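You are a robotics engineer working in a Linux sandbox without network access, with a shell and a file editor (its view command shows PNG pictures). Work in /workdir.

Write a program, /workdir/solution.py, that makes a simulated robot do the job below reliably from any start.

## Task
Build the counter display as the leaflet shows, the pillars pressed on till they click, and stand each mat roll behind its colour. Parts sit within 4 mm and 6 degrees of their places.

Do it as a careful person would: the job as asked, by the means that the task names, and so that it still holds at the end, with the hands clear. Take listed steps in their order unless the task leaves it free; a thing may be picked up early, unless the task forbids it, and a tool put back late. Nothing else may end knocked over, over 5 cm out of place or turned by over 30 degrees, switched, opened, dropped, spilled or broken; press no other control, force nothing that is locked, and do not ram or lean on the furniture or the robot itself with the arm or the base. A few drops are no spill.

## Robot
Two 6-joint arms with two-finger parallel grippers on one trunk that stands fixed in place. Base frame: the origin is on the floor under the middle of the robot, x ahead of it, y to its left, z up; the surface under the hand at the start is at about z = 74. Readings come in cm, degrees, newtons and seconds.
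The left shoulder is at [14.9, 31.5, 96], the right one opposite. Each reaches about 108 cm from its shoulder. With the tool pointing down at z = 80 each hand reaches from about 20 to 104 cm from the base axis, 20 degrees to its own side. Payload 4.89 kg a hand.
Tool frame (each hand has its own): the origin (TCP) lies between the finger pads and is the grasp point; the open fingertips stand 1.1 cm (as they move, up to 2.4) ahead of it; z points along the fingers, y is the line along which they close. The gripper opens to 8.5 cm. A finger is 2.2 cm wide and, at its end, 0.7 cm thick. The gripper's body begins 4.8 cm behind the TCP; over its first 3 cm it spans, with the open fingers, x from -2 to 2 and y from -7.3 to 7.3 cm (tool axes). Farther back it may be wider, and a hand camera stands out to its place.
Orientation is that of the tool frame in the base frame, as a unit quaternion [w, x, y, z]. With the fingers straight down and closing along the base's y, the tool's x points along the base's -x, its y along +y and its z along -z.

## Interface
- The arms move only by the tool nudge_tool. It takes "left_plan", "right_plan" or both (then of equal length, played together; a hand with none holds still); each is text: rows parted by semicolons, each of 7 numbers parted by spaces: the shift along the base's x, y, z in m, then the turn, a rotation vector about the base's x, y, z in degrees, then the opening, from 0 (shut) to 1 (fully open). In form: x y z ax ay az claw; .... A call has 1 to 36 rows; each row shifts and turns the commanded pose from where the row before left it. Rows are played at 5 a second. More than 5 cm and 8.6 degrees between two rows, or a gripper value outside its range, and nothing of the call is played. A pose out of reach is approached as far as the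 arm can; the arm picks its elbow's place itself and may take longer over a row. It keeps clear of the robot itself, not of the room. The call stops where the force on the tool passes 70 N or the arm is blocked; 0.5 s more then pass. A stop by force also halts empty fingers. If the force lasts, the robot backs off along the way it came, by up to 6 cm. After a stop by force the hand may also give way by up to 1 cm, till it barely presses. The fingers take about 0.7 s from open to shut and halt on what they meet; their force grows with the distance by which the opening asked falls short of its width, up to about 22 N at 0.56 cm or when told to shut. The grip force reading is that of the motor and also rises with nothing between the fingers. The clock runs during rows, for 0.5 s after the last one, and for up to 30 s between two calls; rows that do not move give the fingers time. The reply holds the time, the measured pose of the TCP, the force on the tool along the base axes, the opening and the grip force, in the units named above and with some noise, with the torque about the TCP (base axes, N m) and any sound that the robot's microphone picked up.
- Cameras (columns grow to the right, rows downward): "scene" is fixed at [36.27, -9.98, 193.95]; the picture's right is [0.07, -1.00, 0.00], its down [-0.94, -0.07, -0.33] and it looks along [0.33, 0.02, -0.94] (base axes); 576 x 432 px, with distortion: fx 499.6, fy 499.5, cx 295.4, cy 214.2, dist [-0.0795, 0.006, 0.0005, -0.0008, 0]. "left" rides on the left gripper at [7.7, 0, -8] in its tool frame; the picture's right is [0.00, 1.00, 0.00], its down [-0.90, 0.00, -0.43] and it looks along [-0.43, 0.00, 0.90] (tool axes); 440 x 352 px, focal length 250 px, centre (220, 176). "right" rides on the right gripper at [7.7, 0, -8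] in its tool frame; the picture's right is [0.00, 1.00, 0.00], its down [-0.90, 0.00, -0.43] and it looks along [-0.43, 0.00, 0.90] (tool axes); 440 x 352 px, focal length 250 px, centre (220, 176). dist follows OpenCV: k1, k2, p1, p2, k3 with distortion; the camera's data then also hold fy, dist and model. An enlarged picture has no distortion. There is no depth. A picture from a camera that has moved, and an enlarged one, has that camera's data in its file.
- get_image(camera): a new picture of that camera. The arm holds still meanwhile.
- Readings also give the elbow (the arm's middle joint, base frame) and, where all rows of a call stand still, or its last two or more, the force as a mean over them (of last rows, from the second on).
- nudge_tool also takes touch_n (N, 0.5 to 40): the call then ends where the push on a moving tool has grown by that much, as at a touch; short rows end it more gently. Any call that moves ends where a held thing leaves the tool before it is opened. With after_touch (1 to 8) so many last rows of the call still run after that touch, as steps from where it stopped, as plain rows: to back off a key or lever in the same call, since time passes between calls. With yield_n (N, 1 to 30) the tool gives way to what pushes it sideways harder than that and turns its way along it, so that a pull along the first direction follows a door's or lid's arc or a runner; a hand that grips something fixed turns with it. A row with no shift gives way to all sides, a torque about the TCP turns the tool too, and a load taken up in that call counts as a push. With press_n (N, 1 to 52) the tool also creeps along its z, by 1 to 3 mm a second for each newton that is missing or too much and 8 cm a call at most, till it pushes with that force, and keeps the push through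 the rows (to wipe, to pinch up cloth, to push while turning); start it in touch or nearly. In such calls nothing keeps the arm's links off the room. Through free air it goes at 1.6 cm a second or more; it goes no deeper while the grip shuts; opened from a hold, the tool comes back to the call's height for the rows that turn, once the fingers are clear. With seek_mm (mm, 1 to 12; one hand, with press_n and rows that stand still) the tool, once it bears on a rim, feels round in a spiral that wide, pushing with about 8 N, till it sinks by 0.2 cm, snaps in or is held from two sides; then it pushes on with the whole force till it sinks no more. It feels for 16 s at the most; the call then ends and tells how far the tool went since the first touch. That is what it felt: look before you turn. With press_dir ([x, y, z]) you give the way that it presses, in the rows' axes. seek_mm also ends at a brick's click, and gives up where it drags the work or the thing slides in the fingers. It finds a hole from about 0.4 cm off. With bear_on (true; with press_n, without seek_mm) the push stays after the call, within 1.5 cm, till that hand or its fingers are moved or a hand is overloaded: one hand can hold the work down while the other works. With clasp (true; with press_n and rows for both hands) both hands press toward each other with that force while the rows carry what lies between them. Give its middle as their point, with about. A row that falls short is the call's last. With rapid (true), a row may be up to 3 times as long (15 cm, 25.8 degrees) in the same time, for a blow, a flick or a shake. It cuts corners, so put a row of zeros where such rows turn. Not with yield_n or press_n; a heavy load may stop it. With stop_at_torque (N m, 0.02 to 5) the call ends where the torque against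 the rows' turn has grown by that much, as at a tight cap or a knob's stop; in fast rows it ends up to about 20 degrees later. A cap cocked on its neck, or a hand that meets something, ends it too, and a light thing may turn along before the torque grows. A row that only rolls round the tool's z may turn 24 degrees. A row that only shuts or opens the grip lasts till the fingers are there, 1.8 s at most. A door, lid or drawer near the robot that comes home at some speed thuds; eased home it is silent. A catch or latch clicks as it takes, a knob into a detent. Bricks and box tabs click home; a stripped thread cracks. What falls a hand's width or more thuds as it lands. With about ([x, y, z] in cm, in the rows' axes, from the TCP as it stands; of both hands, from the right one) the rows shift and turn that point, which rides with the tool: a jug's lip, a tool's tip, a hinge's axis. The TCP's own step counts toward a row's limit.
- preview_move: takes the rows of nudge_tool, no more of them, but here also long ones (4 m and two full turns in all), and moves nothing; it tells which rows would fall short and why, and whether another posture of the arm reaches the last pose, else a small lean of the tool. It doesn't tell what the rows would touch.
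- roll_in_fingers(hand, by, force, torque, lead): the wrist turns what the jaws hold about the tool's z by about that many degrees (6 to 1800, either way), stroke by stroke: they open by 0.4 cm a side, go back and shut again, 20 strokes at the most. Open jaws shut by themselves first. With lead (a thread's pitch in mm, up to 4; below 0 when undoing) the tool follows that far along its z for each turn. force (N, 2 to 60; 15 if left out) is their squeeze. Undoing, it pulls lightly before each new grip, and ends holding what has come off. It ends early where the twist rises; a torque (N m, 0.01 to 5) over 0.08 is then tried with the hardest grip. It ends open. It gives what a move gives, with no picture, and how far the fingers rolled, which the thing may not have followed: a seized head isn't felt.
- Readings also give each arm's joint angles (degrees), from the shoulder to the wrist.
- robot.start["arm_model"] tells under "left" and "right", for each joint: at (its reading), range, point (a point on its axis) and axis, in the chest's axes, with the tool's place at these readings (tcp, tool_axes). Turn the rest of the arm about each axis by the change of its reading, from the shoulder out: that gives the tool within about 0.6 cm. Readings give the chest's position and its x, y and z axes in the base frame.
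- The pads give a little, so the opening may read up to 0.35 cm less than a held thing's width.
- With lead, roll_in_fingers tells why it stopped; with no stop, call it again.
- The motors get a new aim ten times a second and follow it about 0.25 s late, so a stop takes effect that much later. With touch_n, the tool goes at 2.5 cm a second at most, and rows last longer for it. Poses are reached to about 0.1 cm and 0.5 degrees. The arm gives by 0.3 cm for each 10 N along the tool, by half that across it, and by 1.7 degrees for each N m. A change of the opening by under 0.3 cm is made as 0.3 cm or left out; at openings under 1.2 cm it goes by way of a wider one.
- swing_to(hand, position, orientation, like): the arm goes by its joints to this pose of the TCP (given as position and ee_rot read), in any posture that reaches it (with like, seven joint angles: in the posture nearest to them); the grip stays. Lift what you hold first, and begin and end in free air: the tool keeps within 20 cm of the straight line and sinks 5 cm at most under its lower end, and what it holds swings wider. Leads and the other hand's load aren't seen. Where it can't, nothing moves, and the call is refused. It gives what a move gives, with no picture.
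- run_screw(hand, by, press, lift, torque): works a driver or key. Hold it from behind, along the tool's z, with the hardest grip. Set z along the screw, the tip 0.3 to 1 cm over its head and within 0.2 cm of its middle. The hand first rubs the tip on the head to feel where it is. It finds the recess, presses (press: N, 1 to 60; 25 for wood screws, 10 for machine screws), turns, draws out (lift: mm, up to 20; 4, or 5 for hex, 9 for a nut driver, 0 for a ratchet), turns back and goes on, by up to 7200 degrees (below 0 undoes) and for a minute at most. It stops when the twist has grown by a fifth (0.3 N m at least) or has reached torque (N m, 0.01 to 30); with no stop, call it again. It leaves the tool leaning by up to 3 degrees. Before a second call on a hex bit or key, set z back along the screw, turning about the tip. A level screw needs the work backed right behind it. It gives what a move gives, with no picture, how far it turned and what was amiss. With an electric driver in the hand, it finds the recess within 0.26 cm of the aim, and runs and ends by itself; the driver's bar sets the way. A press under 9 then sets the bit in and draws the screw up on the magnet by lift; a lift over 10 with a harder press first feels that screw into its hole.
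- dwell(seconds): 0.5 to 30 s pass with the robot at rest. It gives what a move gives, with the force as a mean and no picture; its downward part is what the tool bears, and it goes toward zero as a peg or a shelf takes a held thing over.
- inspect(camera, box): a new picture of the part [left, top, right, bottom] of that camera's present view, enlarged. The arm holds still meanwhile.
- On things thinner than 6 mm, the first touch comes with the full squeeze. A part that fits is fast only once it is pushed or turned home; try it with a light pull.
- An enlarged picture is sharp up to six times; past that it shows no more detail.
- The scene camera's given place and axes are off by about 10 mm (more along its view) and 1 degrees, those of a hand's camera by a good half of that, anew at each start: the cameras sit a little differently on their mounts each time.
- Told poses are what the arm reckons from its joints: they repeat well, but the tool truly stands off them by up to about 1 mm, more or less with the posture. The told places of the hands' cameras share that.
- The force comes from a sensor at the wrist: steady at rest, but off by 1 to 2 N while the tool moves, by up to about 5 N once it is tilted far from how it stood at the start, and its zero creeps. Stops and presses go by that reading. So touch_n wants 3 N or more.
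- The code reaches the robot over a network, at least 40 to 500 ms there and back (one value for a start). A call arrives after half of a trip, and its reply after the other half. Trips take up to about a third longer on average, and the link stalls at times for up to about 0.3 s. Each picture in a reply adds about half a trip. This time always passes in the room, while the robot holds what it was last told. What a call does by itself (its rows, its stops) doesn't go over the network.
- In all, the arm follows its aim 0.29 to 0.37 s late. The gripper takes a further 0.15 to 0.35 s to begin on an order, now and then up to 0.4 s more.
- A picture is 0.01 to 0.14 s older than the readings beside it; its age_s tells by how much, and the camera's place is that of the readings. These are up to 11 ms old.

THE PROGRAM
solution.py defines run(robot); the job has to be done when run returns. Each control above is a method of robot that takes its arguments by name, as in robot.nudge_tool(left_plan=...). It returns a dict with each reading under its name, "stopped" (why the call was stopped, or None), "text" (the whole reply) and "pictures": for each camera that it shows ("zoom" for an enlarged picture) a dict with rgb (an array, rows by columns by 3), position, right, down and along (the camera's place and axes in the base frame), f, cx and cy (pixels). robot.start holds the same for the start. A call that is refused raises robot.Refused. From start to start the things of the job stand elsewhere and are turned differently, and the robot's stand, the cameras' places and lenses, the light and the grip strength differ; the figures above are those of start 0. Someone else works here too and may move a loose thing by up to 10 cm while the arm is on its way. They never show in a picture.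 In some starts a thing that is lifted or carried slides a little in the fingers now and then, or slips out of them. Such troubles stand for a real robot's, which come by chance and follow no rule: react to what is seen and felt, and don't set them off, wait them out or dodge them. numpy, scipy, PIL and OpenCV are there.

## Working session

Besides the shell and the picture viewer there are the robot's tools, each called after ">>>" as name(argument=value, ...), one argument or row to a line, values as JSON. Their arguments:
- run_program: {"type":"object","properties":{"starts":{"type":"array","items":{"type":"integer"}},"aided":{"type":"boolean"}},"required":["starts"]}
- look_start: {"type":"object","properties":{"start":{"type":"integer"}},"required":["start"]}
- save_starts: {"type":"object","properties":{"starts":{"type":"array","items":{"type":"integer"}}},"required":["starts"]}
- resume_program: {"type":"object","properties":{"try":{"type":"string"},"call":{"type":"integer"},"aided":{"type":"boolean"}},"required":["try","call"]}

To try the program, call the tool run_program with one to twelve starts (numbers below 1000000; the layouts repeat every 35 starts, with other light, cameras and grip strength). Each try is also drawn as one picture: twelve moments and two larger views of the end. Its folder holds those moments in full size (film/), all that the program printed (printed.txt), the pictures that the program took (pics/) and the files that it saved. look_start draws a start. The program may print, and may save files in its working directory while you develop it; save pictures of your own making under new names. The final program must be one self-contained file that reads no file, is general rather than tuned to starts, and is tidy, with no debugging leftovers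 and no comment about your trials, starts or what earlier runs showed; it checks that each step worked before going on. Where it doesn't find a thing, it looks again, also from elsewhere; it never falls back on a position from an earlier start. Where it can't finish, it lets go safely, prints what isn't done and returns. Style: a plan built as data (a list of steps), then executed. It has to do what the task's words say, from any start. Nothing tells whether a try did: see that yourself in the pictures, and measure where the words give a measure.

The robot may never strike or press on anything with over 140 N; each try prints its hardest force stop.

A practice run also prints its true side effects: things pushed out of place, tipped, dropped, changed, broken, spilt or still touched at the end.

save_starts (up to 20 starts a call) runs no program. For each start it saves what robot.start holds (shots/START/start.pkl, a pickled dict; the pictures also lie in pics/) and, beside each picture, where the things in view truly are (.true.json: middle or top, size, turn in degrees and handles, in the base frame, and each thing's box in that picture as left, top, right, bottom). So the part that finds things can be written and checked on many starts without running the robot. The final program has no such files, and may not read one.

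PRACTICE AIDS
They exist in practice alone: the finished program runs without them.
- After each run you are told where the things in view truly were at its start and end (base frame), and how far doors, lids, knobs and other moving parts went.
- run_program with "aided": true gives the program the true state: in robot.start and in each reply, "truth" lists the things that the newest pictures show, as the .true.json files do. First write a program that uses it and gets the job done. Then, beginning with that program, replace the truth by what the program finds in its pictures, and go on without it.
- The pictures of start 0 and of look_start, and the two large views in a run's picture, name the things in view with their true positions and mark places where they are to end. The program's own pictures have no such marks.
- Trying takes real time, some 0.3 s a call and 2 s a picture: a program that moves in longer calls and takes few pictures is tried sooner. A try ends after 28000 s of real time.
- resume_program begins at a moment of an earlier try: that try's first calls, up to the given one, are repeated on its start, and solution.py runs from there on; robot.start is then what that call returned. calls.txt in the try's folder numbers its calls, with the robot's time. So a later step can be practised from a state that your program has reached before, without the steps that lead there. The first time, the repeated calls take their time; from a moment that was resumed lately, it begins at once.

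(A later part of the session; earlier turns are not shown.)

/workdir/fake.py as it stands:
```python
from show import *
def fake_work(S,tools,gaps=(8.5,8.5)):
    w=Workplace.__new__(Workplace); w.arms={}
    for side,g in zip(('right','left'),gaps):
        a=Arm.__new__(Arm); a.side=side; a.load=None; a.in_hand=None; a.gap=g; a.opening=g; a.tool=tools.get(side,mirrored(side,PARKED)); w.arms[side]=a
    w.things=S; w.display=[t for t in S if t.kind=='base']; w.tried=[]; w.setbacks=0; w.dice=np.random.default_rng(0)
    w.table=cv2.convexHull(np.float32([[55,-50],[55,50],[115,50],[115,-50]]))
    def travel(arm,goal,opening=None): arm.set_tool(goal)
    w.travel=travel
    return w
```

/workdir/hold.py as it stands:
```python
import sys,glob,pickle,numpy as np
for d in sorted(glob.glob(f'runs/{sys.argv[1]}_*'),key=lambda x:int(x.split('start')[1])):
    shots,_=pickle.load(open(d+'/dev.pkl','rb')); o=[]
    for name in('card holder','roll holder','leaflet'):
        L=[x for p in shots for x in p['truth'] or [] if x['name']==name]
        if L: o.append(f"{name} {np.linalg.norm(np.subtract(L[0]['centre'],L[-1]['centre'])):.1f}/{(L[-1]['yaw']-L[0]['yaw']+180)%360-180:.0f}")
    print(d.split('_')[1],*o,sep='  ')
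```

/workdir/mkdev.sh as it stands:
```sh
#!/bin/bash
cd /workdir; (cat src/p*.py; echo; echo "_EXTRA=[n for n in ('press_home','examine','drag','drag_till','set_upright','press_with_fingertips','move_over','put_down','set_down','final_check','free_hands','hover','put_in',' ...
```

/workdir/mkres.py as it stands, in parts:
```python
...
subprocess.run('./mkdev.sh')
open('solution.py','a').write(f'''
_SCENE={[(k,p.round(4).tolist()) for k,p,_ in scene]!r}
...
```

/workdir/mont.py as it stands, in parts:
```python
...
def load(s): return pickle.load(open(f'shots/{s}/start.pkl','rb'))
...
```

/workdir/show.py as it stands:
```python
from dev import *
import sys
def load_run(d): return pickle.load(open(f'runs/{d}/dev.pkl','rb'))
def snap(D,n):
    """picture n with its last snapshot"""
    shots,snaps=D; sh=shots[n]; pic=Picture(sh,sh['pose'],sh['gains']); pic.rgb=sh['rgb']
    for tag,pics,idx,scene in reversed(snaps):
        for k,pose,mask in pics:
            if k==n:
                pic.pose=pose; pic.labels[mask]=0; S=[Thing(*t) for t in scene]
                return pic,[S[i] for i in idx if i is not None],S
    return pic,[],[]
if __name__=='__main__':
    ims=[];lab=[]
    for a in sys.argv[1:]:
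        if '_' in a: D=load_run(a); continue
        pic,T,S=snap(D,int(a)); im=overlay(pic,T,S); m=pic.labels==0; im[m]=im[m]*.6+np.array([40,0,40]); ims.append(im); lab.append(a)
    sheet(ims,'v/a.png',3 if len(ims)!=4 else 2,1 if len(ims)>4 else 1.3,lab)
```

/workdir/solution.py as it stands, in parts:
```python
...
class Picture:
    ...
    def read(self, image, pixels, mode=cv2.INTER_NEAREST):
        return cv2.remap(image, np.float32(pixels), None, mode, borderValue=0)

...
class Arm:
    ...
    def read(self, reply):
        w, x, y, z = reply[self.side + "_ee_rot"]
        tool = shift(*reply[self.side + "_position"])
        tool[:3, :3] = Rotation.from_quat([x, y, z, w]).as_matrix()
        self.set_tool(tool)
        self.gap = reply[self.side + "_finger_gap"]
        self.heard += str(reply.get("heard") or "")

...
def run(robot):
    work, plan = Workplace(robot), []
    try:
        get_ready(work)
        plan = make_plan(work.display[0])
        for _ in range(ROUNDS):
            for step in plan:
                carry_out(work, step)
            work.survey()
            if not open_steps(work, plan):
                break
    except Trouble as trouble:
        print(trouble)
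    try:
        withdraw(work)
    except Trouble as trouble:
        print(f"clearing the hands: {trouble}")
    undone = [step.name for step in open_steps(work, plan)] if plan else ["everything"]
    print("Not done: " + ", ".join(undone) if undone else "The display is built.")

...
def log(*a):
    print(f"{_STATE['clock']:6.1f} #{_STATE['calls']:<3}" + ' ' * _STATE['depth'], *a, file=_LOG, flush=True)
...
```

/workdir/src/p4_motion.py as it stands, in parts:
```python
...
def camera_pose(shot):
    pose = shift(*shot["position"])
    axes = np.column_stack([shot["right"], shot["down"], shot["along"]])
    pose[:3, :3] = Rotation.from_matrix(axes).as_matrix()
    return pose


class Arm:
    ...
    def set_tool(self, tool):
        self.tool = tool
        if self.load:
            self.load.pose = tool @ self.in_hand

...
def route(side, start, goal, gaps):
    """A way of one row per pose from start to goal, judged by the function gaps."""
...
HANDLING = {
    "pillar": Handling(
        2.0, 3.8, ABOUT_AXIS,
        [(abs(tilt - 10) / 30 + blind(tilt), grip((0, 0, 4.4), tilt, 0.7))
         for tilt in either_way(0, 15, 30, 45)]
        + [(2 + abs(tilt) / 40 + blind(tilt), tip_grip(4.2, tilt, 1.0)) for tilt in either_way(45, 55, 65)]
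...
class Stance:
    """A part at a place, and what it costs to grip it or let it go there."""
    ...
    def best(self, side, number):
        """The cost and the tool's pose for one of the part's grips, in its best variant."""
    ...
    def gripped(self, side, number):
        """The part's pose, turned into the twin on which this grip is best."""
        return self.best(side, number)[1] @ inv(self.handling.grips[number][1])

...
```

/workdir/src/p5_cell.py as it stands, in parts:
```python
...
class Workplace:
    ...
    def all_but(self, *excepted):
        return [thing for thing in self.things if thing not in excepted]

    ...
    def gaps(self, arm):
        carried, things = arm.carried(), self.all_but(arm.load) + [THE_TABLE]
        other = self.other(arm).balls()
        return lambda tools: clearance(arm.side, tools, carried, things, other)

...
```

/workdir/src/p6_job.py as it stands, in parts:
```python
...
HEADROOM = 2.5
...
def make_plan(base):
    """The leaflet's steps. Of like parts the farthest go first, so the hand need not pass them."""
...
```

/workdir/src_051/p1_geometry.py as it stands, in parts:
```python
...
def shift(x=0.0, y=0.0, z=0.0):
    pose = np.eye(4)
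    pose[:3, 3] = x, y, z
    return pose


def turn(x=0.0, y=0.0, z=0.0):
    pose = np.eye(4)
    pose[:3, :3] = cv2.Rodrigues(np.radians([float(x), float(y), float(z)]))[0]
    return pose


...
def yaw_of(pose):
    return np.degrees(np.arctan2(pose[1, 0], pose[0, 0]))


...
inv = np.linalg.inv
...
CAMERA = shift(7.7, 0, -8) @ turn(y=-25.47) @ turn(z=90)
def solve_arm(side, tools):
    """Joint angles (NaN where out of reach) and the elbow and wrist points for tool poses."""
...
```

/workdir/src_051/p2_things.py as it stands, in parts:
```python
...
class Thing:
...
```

>>> resume_program(
  try="051_start96",
  call=279,
  aided=true,
)

```text
start 96: the program ran to its end; ended at 980 s after 99 calls; force stops 0; side effects: none; picture: runs/054_start96/film.png
truly, at the start (base frame, cm): display base middle [83.1, -2.8, 75.5], turned 173.0 degrees; mat roll middle [74.2, 26.3, 82.1], turned 65.0 degrees; mat roll middle [68.9, 20.1, 82.1], turned 115.0 degrees; header card middle [86.1, 30.7, 83.1], turned -101.0 degrees; mat roll middle [68.0, 31.6, 82.1], turned -85.0 degrees; mat roll middle [74.7, 20.5, 82.1], turned 165.0 degrees; hole deck middle [86.4, -44.0, 75.3], turned 170.0 degrees; mat roll middle [73.8, 32.1, 82.1], turned -35.0 degrees; mat roll middle [68.5, 25.8, 82.1], turned 15.0 degrees; pillar middle [75.6, -20.0, 75.0], turned 88.0 degrees; pillar middle [67.2, -21.9, 75.0], turned 166.0 degrees; pillar middle [74.4, -29.4, 75.0], turned 56.0 degrees; pillar middle [62.5, -38.3, 75.0], turned -62.0 degrees; roll holder middle [71.3, 26.1, 75.6], turned -85.0 degrees
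truly, at the end (base frame, cm): display base middle [83.1, -2.5, 75.5], turned 171.0 degrees; mat roll middle [89.5, 0.6, 82.7], turned 130.0 degrees; mat roll middle [88.6, -4.9, 82.7], turned 90.0 degrees; header card middle [82.3, -8.1, 90.1], turned 171.0 degrees; mat roll middle [83.8, 1.7, 82.7], turned -95.0 degrees; mat roll middle [82.9, -4.0, 82.7], turned 155.0 degrees; hole deck middle [83.2, -2.5, 83.3], turned 171.0 degrees; mat roll middle [77.1, -3.1, 82.7], turned -60.0 degrees; mat roll middle [78.2, 2.4, 82.7], turned -17.0 degrees; pillar middle [92.5, -9.8, 79.6], turned -179.0 degrees; pillar middle [71.9, -6.5, 79.6], turned 126.0 degrees; pillar middle [73.8, 4.8, 79.6], turned -179.0 degrees; pillar middle [94.3, 1.5, 79.6], turned -161.0 degrees
[]
```

```bash
cd /workdir && cut -c1-230 runs/054_start96/log.txt | sed -n 9,40p; python3 show.py 054_start96 16 17 18 19
```

```text
 810.2 #38    drag_till -> True
 826.2 #40    PICK purple roll right grip 16 tilt 45 at [77.15 10.56 75.60] cost 2.3
 826.2 #41     settle purple roll True pic 13 moved [.11 -.08 0] sup 0.69 err [.02 -.08 0] tilt 90.0/90
 830.9 #43     . r 5 None   p [62.58, 13.53, 76.83] F [2.0, -0.8, -0.9] gap 4.72
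 845.1 #49    sight True pic 14 inhand [.24 .12 .17] [.20 -.01 -.29] sup 0.72 carrier [.23 -.13] -0.01 sup 0.94 err [.18 -.17 .03] tilt 0.8/179 | err [.16 -.13 0] yaw -0.5
 848.3 #51    sight True pic 15 inhand [-.03 -.02 -.11] [-.06 -.04 .09] sup 0.70 carrier [.03 -.04] -0.06 sup 0.96 err [.15 -.16 .15] tilt 0.1/180 | err [.20 -.18 0] yaw -0.5
 855.8 #53    . r 6    p [77.27, 3.17, 90.28] F [-0.2, 1.2, 0.4] gap 2.65
 860.6 #57    CHECK pic 16 lean [.24 -.54] sup 0.81 carrier 0.94 err [-.09 .01 0] tilt 0.0/180
 860.6 #57  STEP the header card in its slot
 872.6 #59    PICK card left grip 23 tilt 20 at [86.46 30.51 75.60] cost 0.2
 878.6 #61     settle card True pic 17 moved [.27 .52 0] sup 0.79 err [.54 .33 0] yaw 0.3 tilt 0.0/3
 883.0 #63     . l 5 None   p [86.76, 31.14, 88.54] F [-0.2, -0.7, 0.2] gap 6.01
 903.7 #71    sight True pic 18 inhand [.50 0 -.20] [-.01 .07 -.01] sup 0.78 carrier [-.07 .12] -0.21 sup 0.96 err [-.10 .04 -.02] yaw 0.5 tilt 0.2/0 | err [-.01 .05 0] yaw -0.5
 909.1 #74    sight True pic 20 inhand [.02 0 -.03] [0 -.09 .02] sup 0.82 carrier [0 .03] 0.04 sup 0.95 err [-.14 -.03 .03] yaw 0.5 tilt 0.3/0 | err [-.01 .08 0] yaw -0.4
 916.5 #76    . l 6    p [82.84, -8.22, 95.47] F [-0.5, -0.5, 1.1] gap 0.41
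 916.5 #78    sight True pic 22 inhand [-.01 0 .02] [.01 .20 0] sup 0.92 carrier [.03 0] -0.04 sup 0.95 err [-.12 -.01 .04] yaw -0.5 tilt 0.1/0 | err [-.08 -.02 0] yaw -0.5
 925.3 #83    CHECK pic 24 lean [.22 1.34] sup 0.93 carrier 0.95 err [-.10 .06 0] yaw -0.5 tilt 0.0/0
 925.3 #83   set_upright -> 
 972.4 #98   LOCATE True base* 0.35 pill* 0.29 pill* 0.63 pill* 0.50 pill* 0.65 deck* 0.93 red * 0.60 red * 0.73 pink* 0.70 pink* 0.78 purp* 0.66 purp* 0.63 card* 0.82 leaf 0.76 roll 0.97
 972.4 #98  free_hands -> 
 979.9 #99  FINAL card 0.10/0 deck 0.10/0 pill 0.06/0 pill 0.06/0 pill 0.07/0 pill 0.10/0 roll 0.07/0 roll 0.08/0 roll 0.09/0 roll 0.09/0 roll 0.14/0 roll 0.23/180
 979.9 #99  END real 174s cpu 45s pics 32
```

View /workdir/v/a.png

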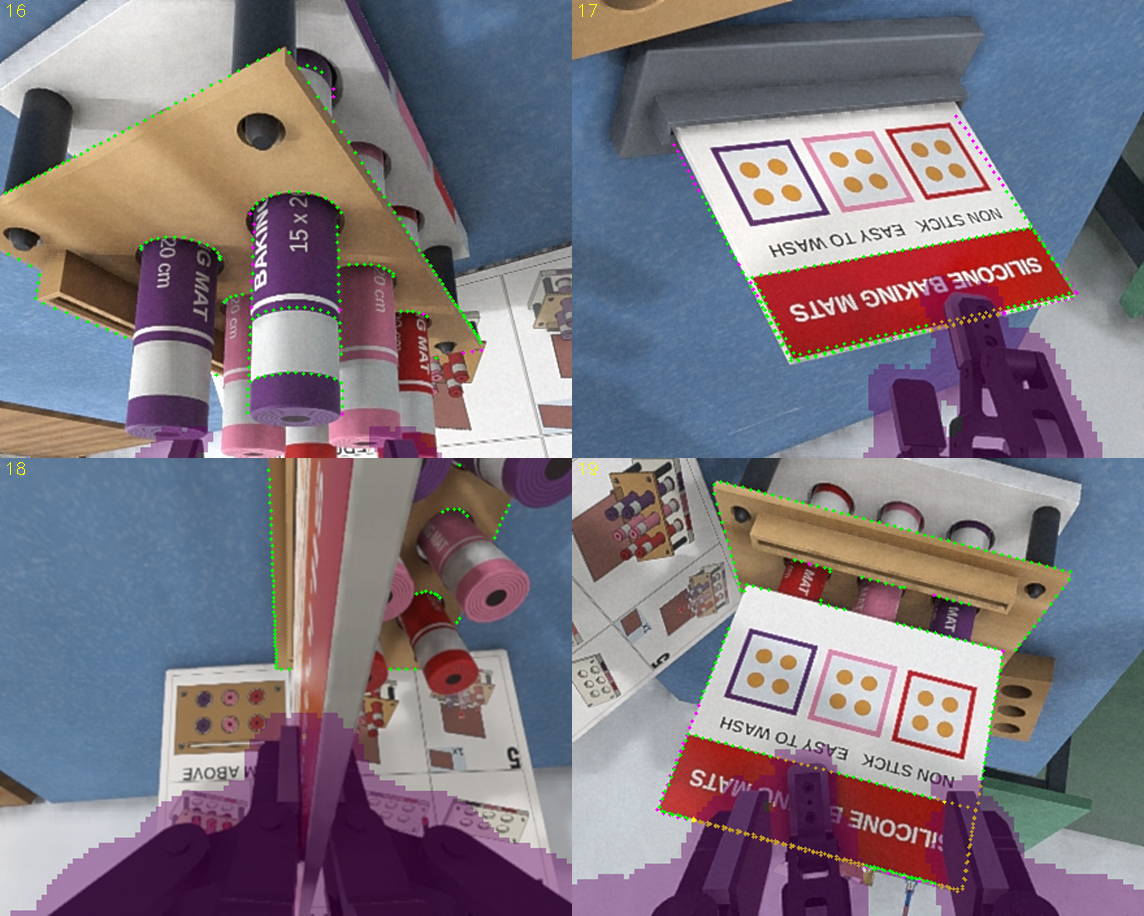

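```bash
cd /workdir && cat > t88.py <<'E'
import re,glob,collections
n=0; S=collections.defaultdict(list); seen=set()
for f in sorted(glob.glob('runs/0*/log.txt')):
    t=open(f).read(); src=open(f.replace('log.txt','solution.py')).read()
    if 'DROP' in t or '_ODDS' in src or '_SCENE' in src or 'STEP' not in t: continue
    n+=1
    pr=open(f.replace('log.txt','printed.txt')).read()
    for m in re.finditer(r'the (\w+ ?\w*) has (slipped|shifted)',pr):
        S[m[1].split()[-1],m[2]].append(f[5:-8].replace('_start','/')+('' if 'is built' in pr else '!'))
print(n)
for k,v in S.items(): print(k,v)
E
python3 t88.py
```

```text
162
('pillar', 'slipped') ['013/6!', '038/77', '040/110', '040/81', '040/94', '043/151', '043/151', '044/154', '050/64', '050/64']
('card', 'slipped') ['025/7', '025/8!', '031/22', '038/77']
('deck', 'slipped') ['027/11!', '031/20', '040/81', '043/148', '050/29', '050/64']
('roll', 'slipped') ['039/78', '051/96!']
('roll', 'shifted') ['039/81', '039/81', '039/81', '039/81', '039/86!', '039/86!', '039/86!', '039/86!', '039/86!']
('pillar', 'shifted') ['051/100']
```

```bash
cd /workdir && for r in 025_start7 025_start8 031_start22 038_start77; do echo == $r; grep -B6 -A6 "card has slipped" runs/$r/log.txt | cut -c1-220 | head -24; done; echo; grep -B8 -A4 "shifted too far" runs/051_start100/log.txt | cut -c1-240
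```

```text
== 025_start7
 662.4 #267   CHECK pic 68 off [0 0 0] [0 0 0] sup 0.85 carrier 0.81 err [.11 -.10 0] tilt 0.0/0
 662.4 #267 STEP the header card in its slot
 669.8 #268   PICK card left grip 46 tilt 20 at [91.24 23.48 75.60] cost 0.2
 680.5 #271    settle card True pic 69 moved [.06 -.07 0] sup 0.75 err [0 -.08 0] yaw 0.8 tilt 0.0/0
 685.3 #273    . l 5 None   p [91.18, 23.2, 89.76] F [0.7, -0.9, 1.1] gap 6.0
 690.1 #276    . l None stopped in row 4 (left hand): the held thing left the tool; the commanded pose is now the measured one   p [91.09, 23.19, 93.21] F [0.7, -1.0, 0.7] gap 0.0
 690.1 #276    !! pick_up Trouble the card has slipped out of the fingers
 690.1 #276 free_hands -> 
 736.4 #291  LOCATE True base* 0.64 pill* 0.43 pill* 0.26 pill* 0.48 pill* 0.63 deck* 0.87 purp* 0.66 purp* 0.71 pink* 0.71 pink* 0.60 red * 0.74 red * 0.67 leaf 0.82 roll 0.95 card 0.70
 736.4 #291 STEP the header card in its slot
 736.4 #291   PICK card left grip 47 tilt -20 at [90.63 23.64 75.60] cost 0.2
 748.5 #294    settle card True pic 76 moved [.11 -.01 0] sup 0.59 err [-.16 .03 0] yaw 0.1 tilt 0.0/3
 753.2 #296    . l 5 None   p [90.54, 23.35, 89.77] F [0.4, -1.0, 0.9] gap 6.04
== 025_start8
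 483.4 #218   CHECK pic 51 off [0 0 0] [0 0 0] sup 0.69 carrier 0.91 err [.13 .02 0] tilt 0.0/0
 483.4 #218 STEP the header card in its slot
 483.4 #218   PICK card left grip 46 tilt 20 at [94.39 25.13 75.60] cost 0.1
 493.7 #221    settle card True pic 52 moved [.15 .09 0] sup 0.77 err [.04 .01 0] yaw 0.2 tilt 0.0/0
 498.0 #223    . l 5 None   p [94.39, 25.01, 89.62] F [-0.7, -1.2, 1.1] gap 5.98
 509.8 #228     . l None stopped in row 7 (left hand): the held thing left the tool; the commanded pose is now the measured one   p [86.51, 11.14, 102.72] F [-1.0, -1.1, 0.9] gap 0.0
 509.8 #228     !! travel Trouble the card has slipped out of the fingers
 509.8 #228 free_hands -> 
 549.4 #242  LOCATE False base* 0.55 pill* 0.39 pill* 0.40 pill* 0.56 pill* 0.59 deck* 0.93 purp* 0.68 purp* 0.70 pink* 0.68 pink* 0.71 red * 0.69 red * 0.69 leaf 0.85 roll 0.96
 591.2 #256  LOCATE False base* 0.71 pill* 0.46 pill* 0.50 pill* 0.56 pill* 0.63 deck* 0.95 purp* 0.70 purp* 0.72 pink* 0.72 pink* 0.73 red * 0.72 red * 0.67 leaf 0.78 roll 0.97
 591.2 #256 STEP the header card in its slot
 591.2 #256   !! fetch Trouble no card is to be seen
 591.2 #256 free_hands -> 
== 031_start22
 479.4 #217   CHECK pic 52 off [0 0 0] [0 0 0] sup 0.79 carrier 0.93 err [.07 -.11 0] tilt 0.0/0
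 479.4 #217 STEP the header card in its slot
 483.6 #218   PICK card left grip 46 tilt 20 at [97.97 34.73 75.60] cost 0.2
 489.7 #220    settle card True pic 53 moved [.06 -.06 0] sup 0.72 err [.03 -.03 0] yaw -1.3 tilt 0.0/0
 494.0 #222    . l 5 None   p [97.9, 34.98, 89.76] F [2.5, 0.5, -0.1] gap 5.96
 499.0 #225    . l None stopped in row 4 (left hand): the held thing left the tool; the commanded pose is now the measured one   p [97.9, 34.96, 93.26] F [2.8, 0.7, -0.8] gap 0.0
 499.0 #225    !! pick_up Trouble the card has slipped out of the fingers
 499.0 #225 free_hands -> 
 543.8 #240  LOCATE True base* 0.72 pill* 0.23 pill* 0.25 pill* 0.32 pill* 0.34 deck* 0.94 red * 0.71 pink* 0.77 purp* 0.75 red * 0.70 pink* 0.69 purp* 0.69 leaf 0.86 roll 0.94 card 0.76
 543.8 #240 STEP the header card in its slot
 552.5 #241   PICK card left grip 47 tilt -20 at [97.93 34.79 75.60] cost 0.2
 558.7 #243    settle card True pic 60 moved [.08 -.01 0] sup 0.73 err [.01 -.02 0] yaw -0.6 tilt 0.0/0
 563.2 #245    . l 5 None   p [97.92, 34.96, 89.74] F [2.8, 0.4, -0.3] gap 6.04
== 038_start77
 596.3 #236   CHECK pic 58 lean [-.41 .87] sup 0.82 carrier 0.90 err [.12 -.13 0] tilt 0.0/0
 596.3 #236 STEP the header card in its slot
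 602.5 #237   PICK card left grip 23 tilt 20 at [91.26 23.40 75.60] cost 0.2
 608.2 #239    settle card True pic 59 moved [-.03 .22 0] sup 0.78 err [-.08 .12 0] yaw 0.7 tilt 0.0/0
 613.0 #241    . l 5 None   p [91.25, 23.73, 88.49] F [-0.3, -1.7, 2.0] gap 6.01
 626.0 #246     . l None stopped in row 5 (left hand): the held thing left the tool; the commanded pose is now the measured one   p [90.53, 18.49, 97.83] F [0.4, -0.5, 0.9] gap 0.0
 626.0 #246     !! travel Trouble the card has slipped out of the fingers
 626.0 #246 free_hands -> 
 668.5 #260  LOCATE True base* 0.69 pill* 0.43 pill* 0.36 pill* 0.46 pill* 0.48 deck* 0.94 purp* 0.73 purp* 0.74 pink* 0.71 pink* 0.78 red * 0.74 red * 0.71 leaf 0.91 roll 0.97 card 0.75
 668.5 #260 STEP the header card in its slot
 685.7 #261   PICK card left grip 13 tilt 0 at [91.30 23.46 75.60] cost 0.2
 690.9 #263    settle card True pic 66 moved [-.06 .24 0] sup 0.79 err [-.07 .09 0] yaw -0.1 tilt 0.0/0
 695.8 #265    . l 5 None   p [89.38, 20.77, 87.71] F [0.0, 0.0, 0.4] gap 6.04

 177.8 #76    . r 20  heard snap p [88.97, -5.98, 81.12] F [1.6, 0.4, -0.5] gap 1.96
 177.8 #76   press_home -> True
 182.5 #79  STEP pillar 4 on its stud
 187.8 #81     settle pillar True pic 20 moved [0 0 0] sup 0.93 err [.05 .02 0] tilt 90.0/90
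 187.8 #81    examine -> 
 190.4 #82    PICK pillar right grip 10 tilt 45 at [70.04 -3.54 75] cost 0.2
 190.4 #83     settle pillar True pic 21 moved [-.03 .04 0] sup 0.94 err [.01 .06 0] tilt 90.0/90
 194.2 #85     . r 5 None   p [70.52, -9.37, 76.69] F [1.1, -1.2, 0.2] gap 3.85
 203.7 #90     !! sight_in Trouble the pillar has shifted too far in the fingers
 209.1 #93     . r 8 None   p [66.32, -2.63, 81.53] F [-0.2, 1.3, -0.3] gap 1.96
 211.1 #94     . r 4 None   p [66.45, -2.64, 78.12] F [-0.8, 0.3, -0.2] gap 1.96
 215.4 #97    set_down -> 
 215.4 #97   put_down -> 
```

```bash
cd /workdir && grep -A40 "shifted too far" runs/051_start100/log.txt | cut -c1-240; python3 show.py 051_start100 21 22 23; python3 - <<'E'
import pickle
D=pickle.load(open('/workdir/runs/051_start100/dev.pkl','rb'))
for n in (21,22,23): print([(t['name'],t['centre'],t['tilt'],t['yaw']) for t in D[0][n]['truth'] if t['name'] in('pillar','display base')])
E
```

```text
 203.7 #90     !! sight_in Trouble the pillar has shifted too far in the fingers
 209.1 #93     . r 8 None   p [66.32, -2.63, 81.53] F [-0.2, 1.3, -0.3] gap 1.96
 211.1 #94     . r 4 None   p [66.45, -2.64, 78.12] F [-0.8, 0.3, -0.2] gap 1.96
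 215.4 #97    set_down -> 
 215.4 #97   put_down -> 
 215.4 #97  free_hands -> 
 252.8 #111   settle pillar False pic 24 moved [0 0 0] sup 0.08 err [-2.64 -.53 1.08] tilt 0.1/90
 252.8 #111  LOCATE True base* 0.95 pill* 0.89 pill* 0.89 pill* 0.85 deck 0.99 leaf 0.88 card 0.82 red  0.75 pink 0.77 purp 0.70 red  0.66 pink 0.75 purp 0.64 roll 0.93 pill 0.95
 252.8 #111 STEP pillar 4 on its stud
 272.5 #114    settle pillar True pic 30 moved [0 0 0] sup 0.90 err [.09 -.04 0] tilt 90.0/90
 272.5 #114   examine -> 
 284.5 #116   PICK pillar left grip 10 tilt 45 at [74.23 -.66 75] cost 0.4
 284.5 #117    settle pillar True pic 31 moved [-.07 .03 0] sup 0.94 err [.01 -.01 0] tilt 90.0/90
 288.6 #119    . l 5 None   p [68.59, -2.02, 76.63] F [-0.1, -0.7, -0.4] gap 3.87
 298.2 #124   sight True pic 32 inhand [.01 .02 0] [.66 .04 -.68] sup 0.91 carrier [.01 -.03] 0.17 sup 0.97 err [.01 0 .08] tilt 1.1/1 | err [-.03 .03 0] yaw 0.6
 302.1 #126   . l 9    p [78.89, -5.55, 82.04] F [-0.3, -0.6, 0.9] gap 2.0
 304.0 #127   . l 20  heard snap p [78.91, -5.54, 81.88] F [-1.2, 0.2, 1.8] gap 1.96
 304.0 #127  press_home -> True
 308.3 #130 STEP the deck on the pillars
 320.2 #132    PICK deck right grip 6 tilt 0 at [89.90 -25.50 74] cost 0.0
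 320.2 #133     settle deck True pic 33 moved [-.08 -.03 0] sup 0.96 err [.02 -.04 0] yaw 0.0 tilt 0.0/0
 324.2 #135     . r 5 None   p [85.5, -20.81, 77.29] F [0.3, -0.4, -0.6] gap 3.63
 332.5 #141     . r 8 None   p [76.93, -12.24, 79.23] F [0.4, 0.3, -1.3] gap 1.47
 334.5 #142     . r 4    p [76.97, -12.21, 77.15] F [-0.3, -0.1, -0.2] gap 1.47
 338.8 #145    set_down -> 
 338.8 #145   move_over -> 
 351.4 #147   PICK deck left grip 24 tilt 30 at [80.08 -17.95 73.93] cost 0.1
 351.4 #148    settle deck True pic 35 moved [.10 .02 0] sup 0.95 err [.08 -.03 -.07] yaw 0.5 tilt 0.1/0
 355.4 #150    . l 5 None   p [79.01, -12.16, 77.29] F [-0.4, -0.8, -0.2] gap 3.76
 369.0 #157   sight True pic 36 inhand [.06 .02 -.13] [-.04 .11 -.05] sup 0.90 carrier [.11 .06] -0.20 sup 0.92 err [.03 0 .01] yaw 0.4 tilt 0.1/0 | err [.08 .10 0] yaw 0.4
 371.7 #160   sight True pic 38 inhand [-.02 .02 -.01] [-.09 -.01 -.09] sup 0.95 carrier [.02 -.01] 0.04 sup 0.82 err [-.03 .04 .09] yaw 0.6 tilt 0.1/0 | err [.10 .08 0] yaw 0.5
 376.2 #162   . l 6    p [90.58, 6.56, 85.4] F [-0.5, 0.7, -0.5] gap 1.47
 376.2 #164   sight True pic 40 inhand [-.03 .01 -.02] [.04 .20 -.02] sup 0.95 carrier [-.02 .01] 0.06 sup 0.80 err [-.02 -.03 .08] yaw 0.6 tilt 0.1/0 | err [.08 .09 0] yaw 0.5
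 382.1 #169   CHECK pic 42 lean [-.12 -.17] sup 0.92 carrier 0.75 err [0 .02 0] yaw 0.5 tilt 0.0/0
 382.1 #169 STEP the back purple roll
 391.8 #171   PICK purple roll left grip 5 tilt 20 at [74.35 36.15 74.60] cost 0.0
 391.8 #172    settle purple roll True pic 44 moved [.05 .02 0] sup 0.71 err [.01 .07 0] tilt 0.0/0
 395.7 #174    . l 5 None   p [73.97, 36.04, 89.65] F [-0.4, -0.4, -0.9] gap 4.73
 405.1 #179   sight True pic 45 inhand [.01 0 -.05] [.06 .02 -.04] sup 0.76 carrier [-.11 -.06] 0.08 sup 0.97 err [0 -.03 0] tilt 0.2/0 | err [-.11 -.04 0] yaw 0.6
 412.2 #181   . l 6    p [86.89, -0.57, 90.22] F [0.0, 0.4, 0.8] gap 2.68
 416.7 #185   CHECK pic 46 lean [-.28 .69] sup 0.80 carrier 0.98 err [.05 -.08 0] tilt 0.0/0
[('display base', [83.6, 4.6, 75.5], 0, -91.0), ('pillar', [70.3, -7.1, 75.0], 90, -85.0), ('pillar', [89.2, -5.9, 79.6], 0, -120.0), ('pillar', [89.4, 14.9, 79.6], 0, -62.0), ('pillar', [78.0, 15.0, 79.6], 0, -30.0)]
[('display base', [85.0, 4.7, 75.5], 0, -84.0), ('pillar', [80.3, -5.3, 84.9], 70, -166.0), ('pillar', [91.8, -5.0, 79.6], 0, -113.0), ('pillar', [89.5, 15.7, 79.6], 0, -55.0), ('pillar', [78.2, 14.5, 79.6], 0, -23.0)]
[('display base', [85.0, 4.7, 75.5], 0, -84.0), ('pillar', [70.5, -1.3, 82.9], 71, -166.0), ('pillar', [91.8, -5.0, 79.6], 0, -113.0), ('pillar', [89.5, 15.7, 79.6], 0, -55.0), ('pillar', [78.2, 14.5, 79.6], 0, -23.0)]
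```

View /workdir/v/a.png

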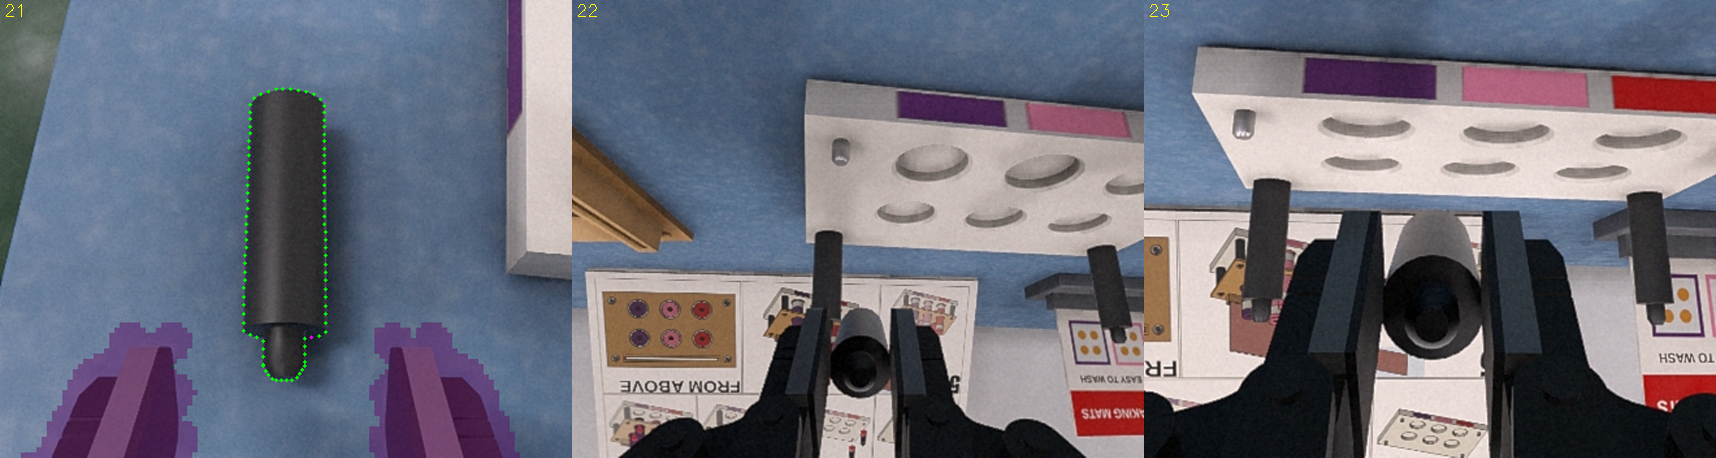

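```bash
cd /workdir && sed -n 80,92p runs/051_start100/calls.txt; ls runs/051_start100/film; cat > t89.py <<'E'
from fake import *
D=load_run('051_start100')
pic,T,S=snap(D,21); part=T[0]
shot=D[0][21]; tool0=camera_pose(shot)@inv(CAMERA)
w=fake_work(S,{'right':tool0}); w.display=[t for t in S if t.kind=='base' or (t.kind=='pillar' and t is not part)]
arm=w.arms['right']; src=Stance(part,w.all_but(part)); tool=src.best('right',10)[1]
print(tool,src.rise)
hold=HANDLING['pillar'].grips[10][1]; on=inv(part.pose)@tool
twin=min(HANDLING['pillar'].twins,key=lambda t:np.abs(inv(t@hold)@on-np.eye(4)).sum()); part.pose=part.pose@twin
arm.tool=tool; arm.gap=2; arm.hold(part); arm.grip=10; arm.set_tool(shift(z=src.rise+.5)@tool)
plan=make_plan(Thing('base',shift(83.6,4.6,74)@turn(z=-91)))
base=w.display[0]; print(base.pose[:3,3],yaw_of(base.pose))
place=[p.place for p in plan[:4] if np.linalg.norm((base.pose@p.place)[:2,3]-(78,-5.7))<2][0]
target=Stance(Thing('pillar',base.pose@place),w.all_but(part),HEADROOM); seated=target.gripped('right',10)
goal=shift(z=target.lift)@seated@inv(arm.in_hand); print(goal, camera_pose(D[0][22])@inv(CAMERA))
g=w.gaps(arm); way=route('right',arm.tool,goal,g)
for p,q in zip(way,g(way)): print(p[:3,3],'low end',(p@arm.in_hand)[:3,3],'%.2f'%q,solve_arm('right',p)[0][0].round(0))
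E
python3 t89.py
```

```text
80 187.8 s nudge_tool
81 187.8 s inspect
82 190.4 s nudge_tool
83 190.5 s inspect
84 191.6 s nudge_tool
85 194.2 s nudge_tool
86 195.2 s nudge_tool
87 196.7 s nudge_tool
88 198.1 s nudge_tool
89 203.7 s nudge_tool
90 203.8 s inspect
91 206.4 s nudge_tool
92 206.4 s inspect
00_0s.png
01_36s.png
02_60s.png
03_111s.png
04_144s.png
05_182s.png
06_220s.png
07_284s.png
08_355s.png
09_441s.png
10_549s.png
11_654s.png
[[-0.06  1.   -0.06 70.51]
 [ 0.7   0.09  0.7  -9.34]
 [ 0.71  0.   -0.71 76.66]
 [ 0.    0.    0.    1.  ]] 2.0
[83.58  4.47 74.  ] -90.33135339081524
[[-0.68 -0.25  0.68 76.22]
 [-0.18  0.97  0.18 -6.32]
 [-0.71 -0.   -0.71 86.36]
 [ 0.    0.    0.    1.  ]] [[-0.69 -0.25  0.68 76.04]
 [-0.18  0.97  0.18 -6.34]
 [-0.7   0.   -0.71 86.61]
 [ 0.    0.    0.    1.  ]]
[70.51 -9.34 82.16] low end [70.   -3.51 80.5 ] 4.00 [  2.  42.  92. 132.  45.  86.]
[70.51 -9.34 82.16] low end [70.   -3.51 80.5 ] 4.00 [  2.  42.  92. 132.  45.  86.]
[70.69 -9.12 81.81] low end [69.93 -3.4  79.86] 4.00 [  3.  42.  93. 134.  48.  81.]
[70.92 -8.91 81.54] low end [69.95 -3.35 79.27] 4.00 [  4.  42.  93. 137.  50.  76.]
[71.21 -8.72 81.35] low end [70.07 -3.34 78.74] 3.94 [  5.  42.  93. 140.  53.  72.]
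[71.54 -8.54 81.25] low end [70.27 -3.37 78.29] 3.55 [  5.  42.  94. 143.  56.  67.]
[71.91 -8.36 81.24] low end [70.56 -3.44 77.92] 3.25 [  6.  42.  94. 146.  58.  62.]
[72.31 -8.19 81.31] low end [70.93 -3.54 77.64] 3.05 [  7.  42.  94. 149.  61.  58.]
[72.72 -8.02 81.49] low end [71.37 -3.67 77.46] 2.95 [  8.  41.  94. 152.  63.  53.]
[73.15 -7.86 81.75] low end [71.88 -3.82 77.39] 2.95 [  9.  41.  95. 154.  66.  49.]
[73.59 -7.69 82.12] low end [72.44 -3.98 77.43] 2.80 [ 10.  41.  95. 157.  69.  44.]
[74.02 -7.53 82.58] low end [73.04 -4.16 77.6 ] 2.48 [ 11.  41.  95. 160.  71.  39.]
[74.43 -7.36 83.13] low end [73.67 -4.36 77.89] 2.33 [ 12.  41.  96. 163.  74.  35.]
[74.82 -7.2  83.78] low end [74.32 -4.56 78.32] 2.43 [ 13.  41.  96. 166.  77.  30.]
[75.18 -7.03 84.51] low end [74.97 -4.77 78.87] 2.56 [ 13.  41.  96. 169.  79.  25.]
[75.5  -6.88 85.33] low end [75.62 -4.98 79.55] 2.85 [ 14.  41.  97. 172.  82.  21.]
[75.77 -6.72 86.23] low end [76.24 -5.2  80.36] 3.44 [ 15.  40.  97. 174.  84.  16.]
[75.98 -6.57 87.21] low end [76.82 -5.43 81.29] 4.00 [ 16.  40.  97. 177.  87.  12.]
[76.14 -6.44 88.25] low end [77.35 -5.66 82.34] 4.00 [ 17.  40.  98. 180.  90.   7.]
[76.22 -6.32 89.36] low end [77.82 -5.9  83.5 ] 4.00 [ 18.  40.  98. 183.  92.   2.]
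[76.22 -6.32 89.36] low end [77.82 -5.9  83.5 ] 4.00 [ 18.  40.  98. 183.  92.   2.]
[76.22 -6.32 86.36] low end [77.82 -5.9  80.5 ] 3.50 [ 18.  43.  98. 186.  92.   2.]
```

```bash
cd /workdir && python3 hold.py 051; ./mkdev.sh; cat >> solution.py <<'E'
AIMS = np.vstack([[[1.1, 0, 0]], AIMS])
E
python3 -m py_compile solution.py
```

```text
start95  card holder 0.0/0  roll holder 0.0/0  leaflet 0.0/0
start96  card holder 0.0/0  roll holder 0.0/-1  leaflet 0.0/0
start97  card holder 0.1/-1  roll holder 0.0/0  leaflet 0.0/0
start98  card holder 0.0/0  roll holder 0.0/0  leaflet 0.0/0
start99  card holder 8.6/-7  roll holder 0.0/0  leaflet 0.0/0
start100  card holder 0.4/22  roll holder 0.0/0  leaflet 0.0/0
start101  card holder 0.0/0  roll holder 0.0/0  leaflet 0.0/0
start102  card holder 0.6/-2  roll holder 0.0/0  leaflet 0.0/0
start103  card holder 0.0/0  roll holder 0.0/0  leaflet 0.0/0
start104  card holder 0.2/0  roll holder 0.0/0  leaflet 0.0/0
start134  card holder 8.5/-7  roll holder 0.1/0  leaflet 0.0/0
start138  card holder 0.1/-1  roll holder 0.0/0  leaflet 0.0/0
```

>>> run_program(
  starts=[29,33,96,100],
  aided=true,
)

```text
start 29: the program ran to its end; ended at 1353 s after 571 calls; force stops 0; side effects: none; picture: runs/055_start29/film.png
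truly, at the start (base frame, cm): display base middle [87.7, 11.2, 75.5], turned 1.0 degrees; mat roll middle [86.7, 33.7, 82.1], turned 47.0 degrees; mat roll middle [79.8, 29.3, 82.1], turned 97.0 degrees; header card middle [109.2, 33.9, 83.1], turned -105.0 degrees; mat roll middle [82.4, 40.6, 82.1], turned -103.0 degrees; mat roll middle [85.4, 28.0, 82.1], turned 147.0 degrees; hole deck middle [94.9, -24.7, 75.3], turned 175.0 degrees; mat roll middle [88.1, 39.3, 82.1], turned -53.0 degrees; mat roll middle [81.1, 35.0, 82.1], turned -3.0 degrees; pillar middle [79.6, -6.8, 75.0], turned 172.0 degrees; pillar middle [76.1, -14.1, 75.0], turned 154.0 degrees; pillar middle [78.7, -21.0, 77.5], turned -128.0 degrees; pillar middle [77.2, -27.7, 77.5], turned -114.0 degrees
truly, at the end (base frame, cm): display base middle [87.6, 11.3, 75.5], turned 2.0 degrees; mat roll middle [81.8, 12.8, 82.7], turned 3.0 degrees; mat roll middle [82.0, 7.0, 82.7], turned 80.0 degrees; header card middle [87.5, 17.1, 90.1], turned -178.0 degrees; mat roll middle [87.7, 7.2, 82.7], turned -131.0 degrees; mat roll middle [87.5, 13.1, 82.7], turned 74.0 degrees; hole deck middle [87.6, 11.4, 83.3], turned 2.0 degrees; mat roll middle [93.3, 13.3, 82.7], turned -51.0 degrees; mat roll middle [93.6, 7.3, 82.7], turned -61.0 degrees; pillar middle [77.3, 5.3, 79.6], turned -146.0 degrees; pillar middle [77.0, 16.7, 79.6], turned -149.0 degrees; pillar middle [97.8, 17.4, 79.6], turned -110.0 degrees; pillar middle [98.1, 6.0, 79.6], turned -99.0 degrees
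pillar 1 on its stud: the pillar does not sit right
pillar 1 on its stud: the pillar does not sit right
pillar 1 on its stud: the arm was stopped on its way
pillar 2 on its stud: the arm was stopped on its way
pillar 2 on its stud: the arm was stopped on its way
The display is built.

start 33: the program ran to its end; ended at 502 s after 192 calls; force stops 0; side effects: none; picture: runs/055_start33/film.png
truly, at the start (base frame, cm): display base middle [83.8, -6.7, 75.5], turned -180.0 degrees; mat roll middle [79.1, 17.3, 82.1], turned 57.0 degrees; mat roll middle [73.0, 11.8, 82.1], turned 107.0 degrees; header card middle [95.6, 24.6, 83.1], turned -86.0 degrees; mat roll middle [73.6, 23.4, 82.1], turned -93.0 degrees; mat roll middle [78.8, 11.5, 82.1], turned 157.0 degrees; hole deck middle [93.4, -36.3, 75.3], turned -89.0 degrees; mat roll middle [79.4, 23.1, 82.1], turned -43.0 degrees; mat roll middle [73.3, 17.6, 82.1], turned 7.0 degrees; pillar middle [75.6, -19.5, 75.0], turned 7.0 degrees; pillar middle [68.9, -18.2, 77.5], turned -118.0 degrees; pillar middle [79.0, -36.2, 77.5], turned -80.0 degrees; pillar middle [74.4, -29.3, 75.0], turned -13.0 degrees; roll holder middle [76.2, 17.5, 75.6], turned -93.0 degrees
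truly, at the end (base frame, cm): display base middle [83.4, -6.8, 75.5], turned -179.0 degrees; mat roll middle [79.1, 17.3, 82.1], turned 57.0 degrees; mat roll middle [73.0, 11.8, 82.1], turned 107.0 degrees; header card middle [95.6, 24.6, 83.1], turned -86.0 degrees; mat roll middle [73.6, 23.4, 82.1], turned -93.0 degrees; mat roll middle [78.8, 11.5, 82.1], turned 157.0 degrees; hole deck middle [93.4, -36.3, 75.3], turned -89.0 degrees; mat roll middle [79.4, 23.1, 82.1], turned -43.0 degrees; mat roll middle [73.3, 17.6, 82.1], turned 7.0 degrees; pillar middle [75.6, -19.5, 75.0], turned 7.0 degrees; pillar middle [95.6, -0.7, 79.5], turned -101.0 degrees; pillar middle [99.1, -0.5, 75.0], turned -88.0 degrees; pillar middle [74.4, -29.3, 75.0], turned -13.0 degrees
pillar 1 on its stud: the pillar does not sit right
pillar 1 on its stud: the pillar does not sit right
pillar 1 on its stud: the pillar is not in its seat
pillar 1 on its stud: the pillar does not sit right
pillar 1 on its stud: the arm was stopped on its way
gave up on pillar 1 on its stud
Not done: pillar 1 on its stud, pillar 2 on its stud, pillar 3 on its stud, pillar 4 on its stud, the deck on the pillars, the back red roll, the front red roll, the back pink roll, the front pink roll, the back purple roll, the front purple roll, the header card in its slot

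start 96: the program ran to its end; ended at 514 s after 192 calls; force stops 0; side effects: none; picture: runs/055_start96/film.png
truly, at the start (base frame, cm): display base middle [83.1, -2.8, 75.5], turned 173.0 degrees; mat roll middle [74.2, 26.3, 82.1], turned 65.0 degrees; mat roll middle [68.9, 20.1, 82.1], turned 115.0 degrees; header card middle [86.1, 30.7, 83.1], turned -101.0 degrees; mat roll middle [68.0, 31.6, 82.1], turned -85.0 degrees; mat roll middle [74.7, 20.5, 82.1], turned 165.0 degrees; hole deck middle [86.4, -44.0, 75.3], turned 170.0 degrees; mat roll middle [73.8, 32.1, 82.1], turned -35.0 degrees; mat roll middle [68.5, 25.8, 82.1], turned 15.0 degrees; pillar middle [75.6, -20.0, 75.0], turned 88.0 degrees; pillar middle [67.2, -21.9, 75.0], turned 166.0 degrees; pillar middle [74.4, -29.4, 75.0], turned 56.0 degrees; pillar middle [62.5, -38.3, 75.0], turned -62.0 degrees; roll holder middle [71.3, 26.1, 75.6], turned -85.0 degrees
truly, at the end (base frame, cm): display base middle [83.0, -2.8, 75.5], turned 173.0 degrees; mat roll middle [74.2, 26.3, 82.1], turned 65.0 degrees; mat roll middle [68.9, 20.1, 82.1], turned 115.0 degrees; header card middle [86.1, 30.7, 83.1], turned -101.0 degrees; mat roll middle [68.0, 31.6, 82.1], turned -85.0 degrees; mat roll middle [74.7, 20.5, 82.1], turned 165.0 degrees; hole deck middle [86.4, -44.0, 75.3], turned 170.0 degrees; mat roll middle [73.8, 32.1, 82.1], turned -35.0 degrees; mat roll middle [68.5, 25.8, 82.1], turned 15.0 degrees; pillar middle [75.6, -20.0, 75.0], turned 88.0 degrees; pillar middle [67.2, -21.9, 75.0], turned 166.0 degrees; pillar middle [96.0, 2.5, 79.5], turned -167.0 degrees; pillar middle [97.2, 2.6, 75.0], turned 19.0 degrees
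pillar 1 on its stud: the pillar does not sit right
pillar 1 on its stud: the pillar does not sit right
pillar 1 on its stud: the pillar does not sit right
pillar 1 on its stud: the pillar is not in its seat
pillar 1 on its stud: the pillar does not sit right
gave up on pillar 1 on its stud
Not done: pillar 1 on its stud, pillar 2 on its stud, pillar 3 on its stud, pillar 4 on its stud, the deck on the pillars, the back red roll, the front red roll, the back pink roll, the front pink roll, the back purple roll, the front purple roll, the header card in its slot

start 100: the program ran to its end; ended at 460 s after 183 calls; force stops 0; side effects: none; picture: runs/055_start100/film.png
truly, at the start (base frame, cm): display base middle [83.6, 4.6, 75.5], turned -90.0 degrees; mat roll middle [79.3, 33.0, 82.1], turned 27.0 degrees; mat roll middle [71.3, 31.3, 82.1], turned 77.0 degrees; header card middle [104.5, 31.7, 83.1], turned -87.0 degrees; mat roll middle [77.5, 41.0, 82.1], turned -123.0 degrees; mat roll middle [76.2, 28.1, 82.1], turned 127.0 degrees; hole deck middle [89.8, -25.5, 75.3], turned 15.0 degrees; mat roll middle [82.4, 37.9, 82.1], turned -73.0 degrees; mat roll middle [74.4, 36.1, 82.1], turned -23.0 degrees; pillar middle [70.3, -7.1, 75.0], turned -85.0 degrees; pillar middle [73.0, -14.6, 77.5], turned -120.0 degrees; pillar middle [68.5, -16.4, 77.5], turned -77.0 degrees; pillar middle [69.4, -31.4, 77.5], turned -59.0 degrees
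truly, at the end (base frame, cm): display base middle [83.4, 4.6, 75.5], turned -89.0 degrees; mat roll middle [79.3, 33.0, 82.1], turned 27.0 degrees; mat roll middle [71.3, 31.3, 82.1], turned 77.0 degrees; header card middle [104.5, 31.7, 83.1], turned -87.0 degrees; mat roll middle [77.5, 41.0, 82.1], turned -123.0 degrees; mat roll middle [76.2, 28.1, 82.1], turned 127.0 degrees; hole deck middle [89.8, -25.5, 75.3], turned 15.0 degrees; mat roll middle [82.4, 37.9, 82.1], turned -73.0 degrees; mat roll middle [74.4, 36.1, 82.1], turned -23.0 degrees; pillar middle [70.3, -7.1, 75.0], turned -85.0 degrees; pillar middle [73.0, -14.6, 77.5], turned -120.0 degrees; pillar middle [90.3, 14.9, 79.5], turned -78.0 degrees; pillar middle [69.4, -31.4, 77.5], turned -59.0 degrees
pillar 1 on its stud: the pillar does not sit right
pillar 1 on its stud: the pillar does not sit right
pillar 1 on its stud: the pillar does not sit right
pillar 1 on its stud: the pillar does not sit right
pillar 1 on its stud: the pillar does not sit right
gave up on pillar 1 on its stud
Not done: pillar 1 on its stud, pillar 2 on its stud, pillar 3 on its stud, pillar 4 on its stud, the deck on the pillars, the back purple roll, the back pink roll, the back red roll, the front purple roll, the front pink roll, the front red roll, the header card in its slot
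```

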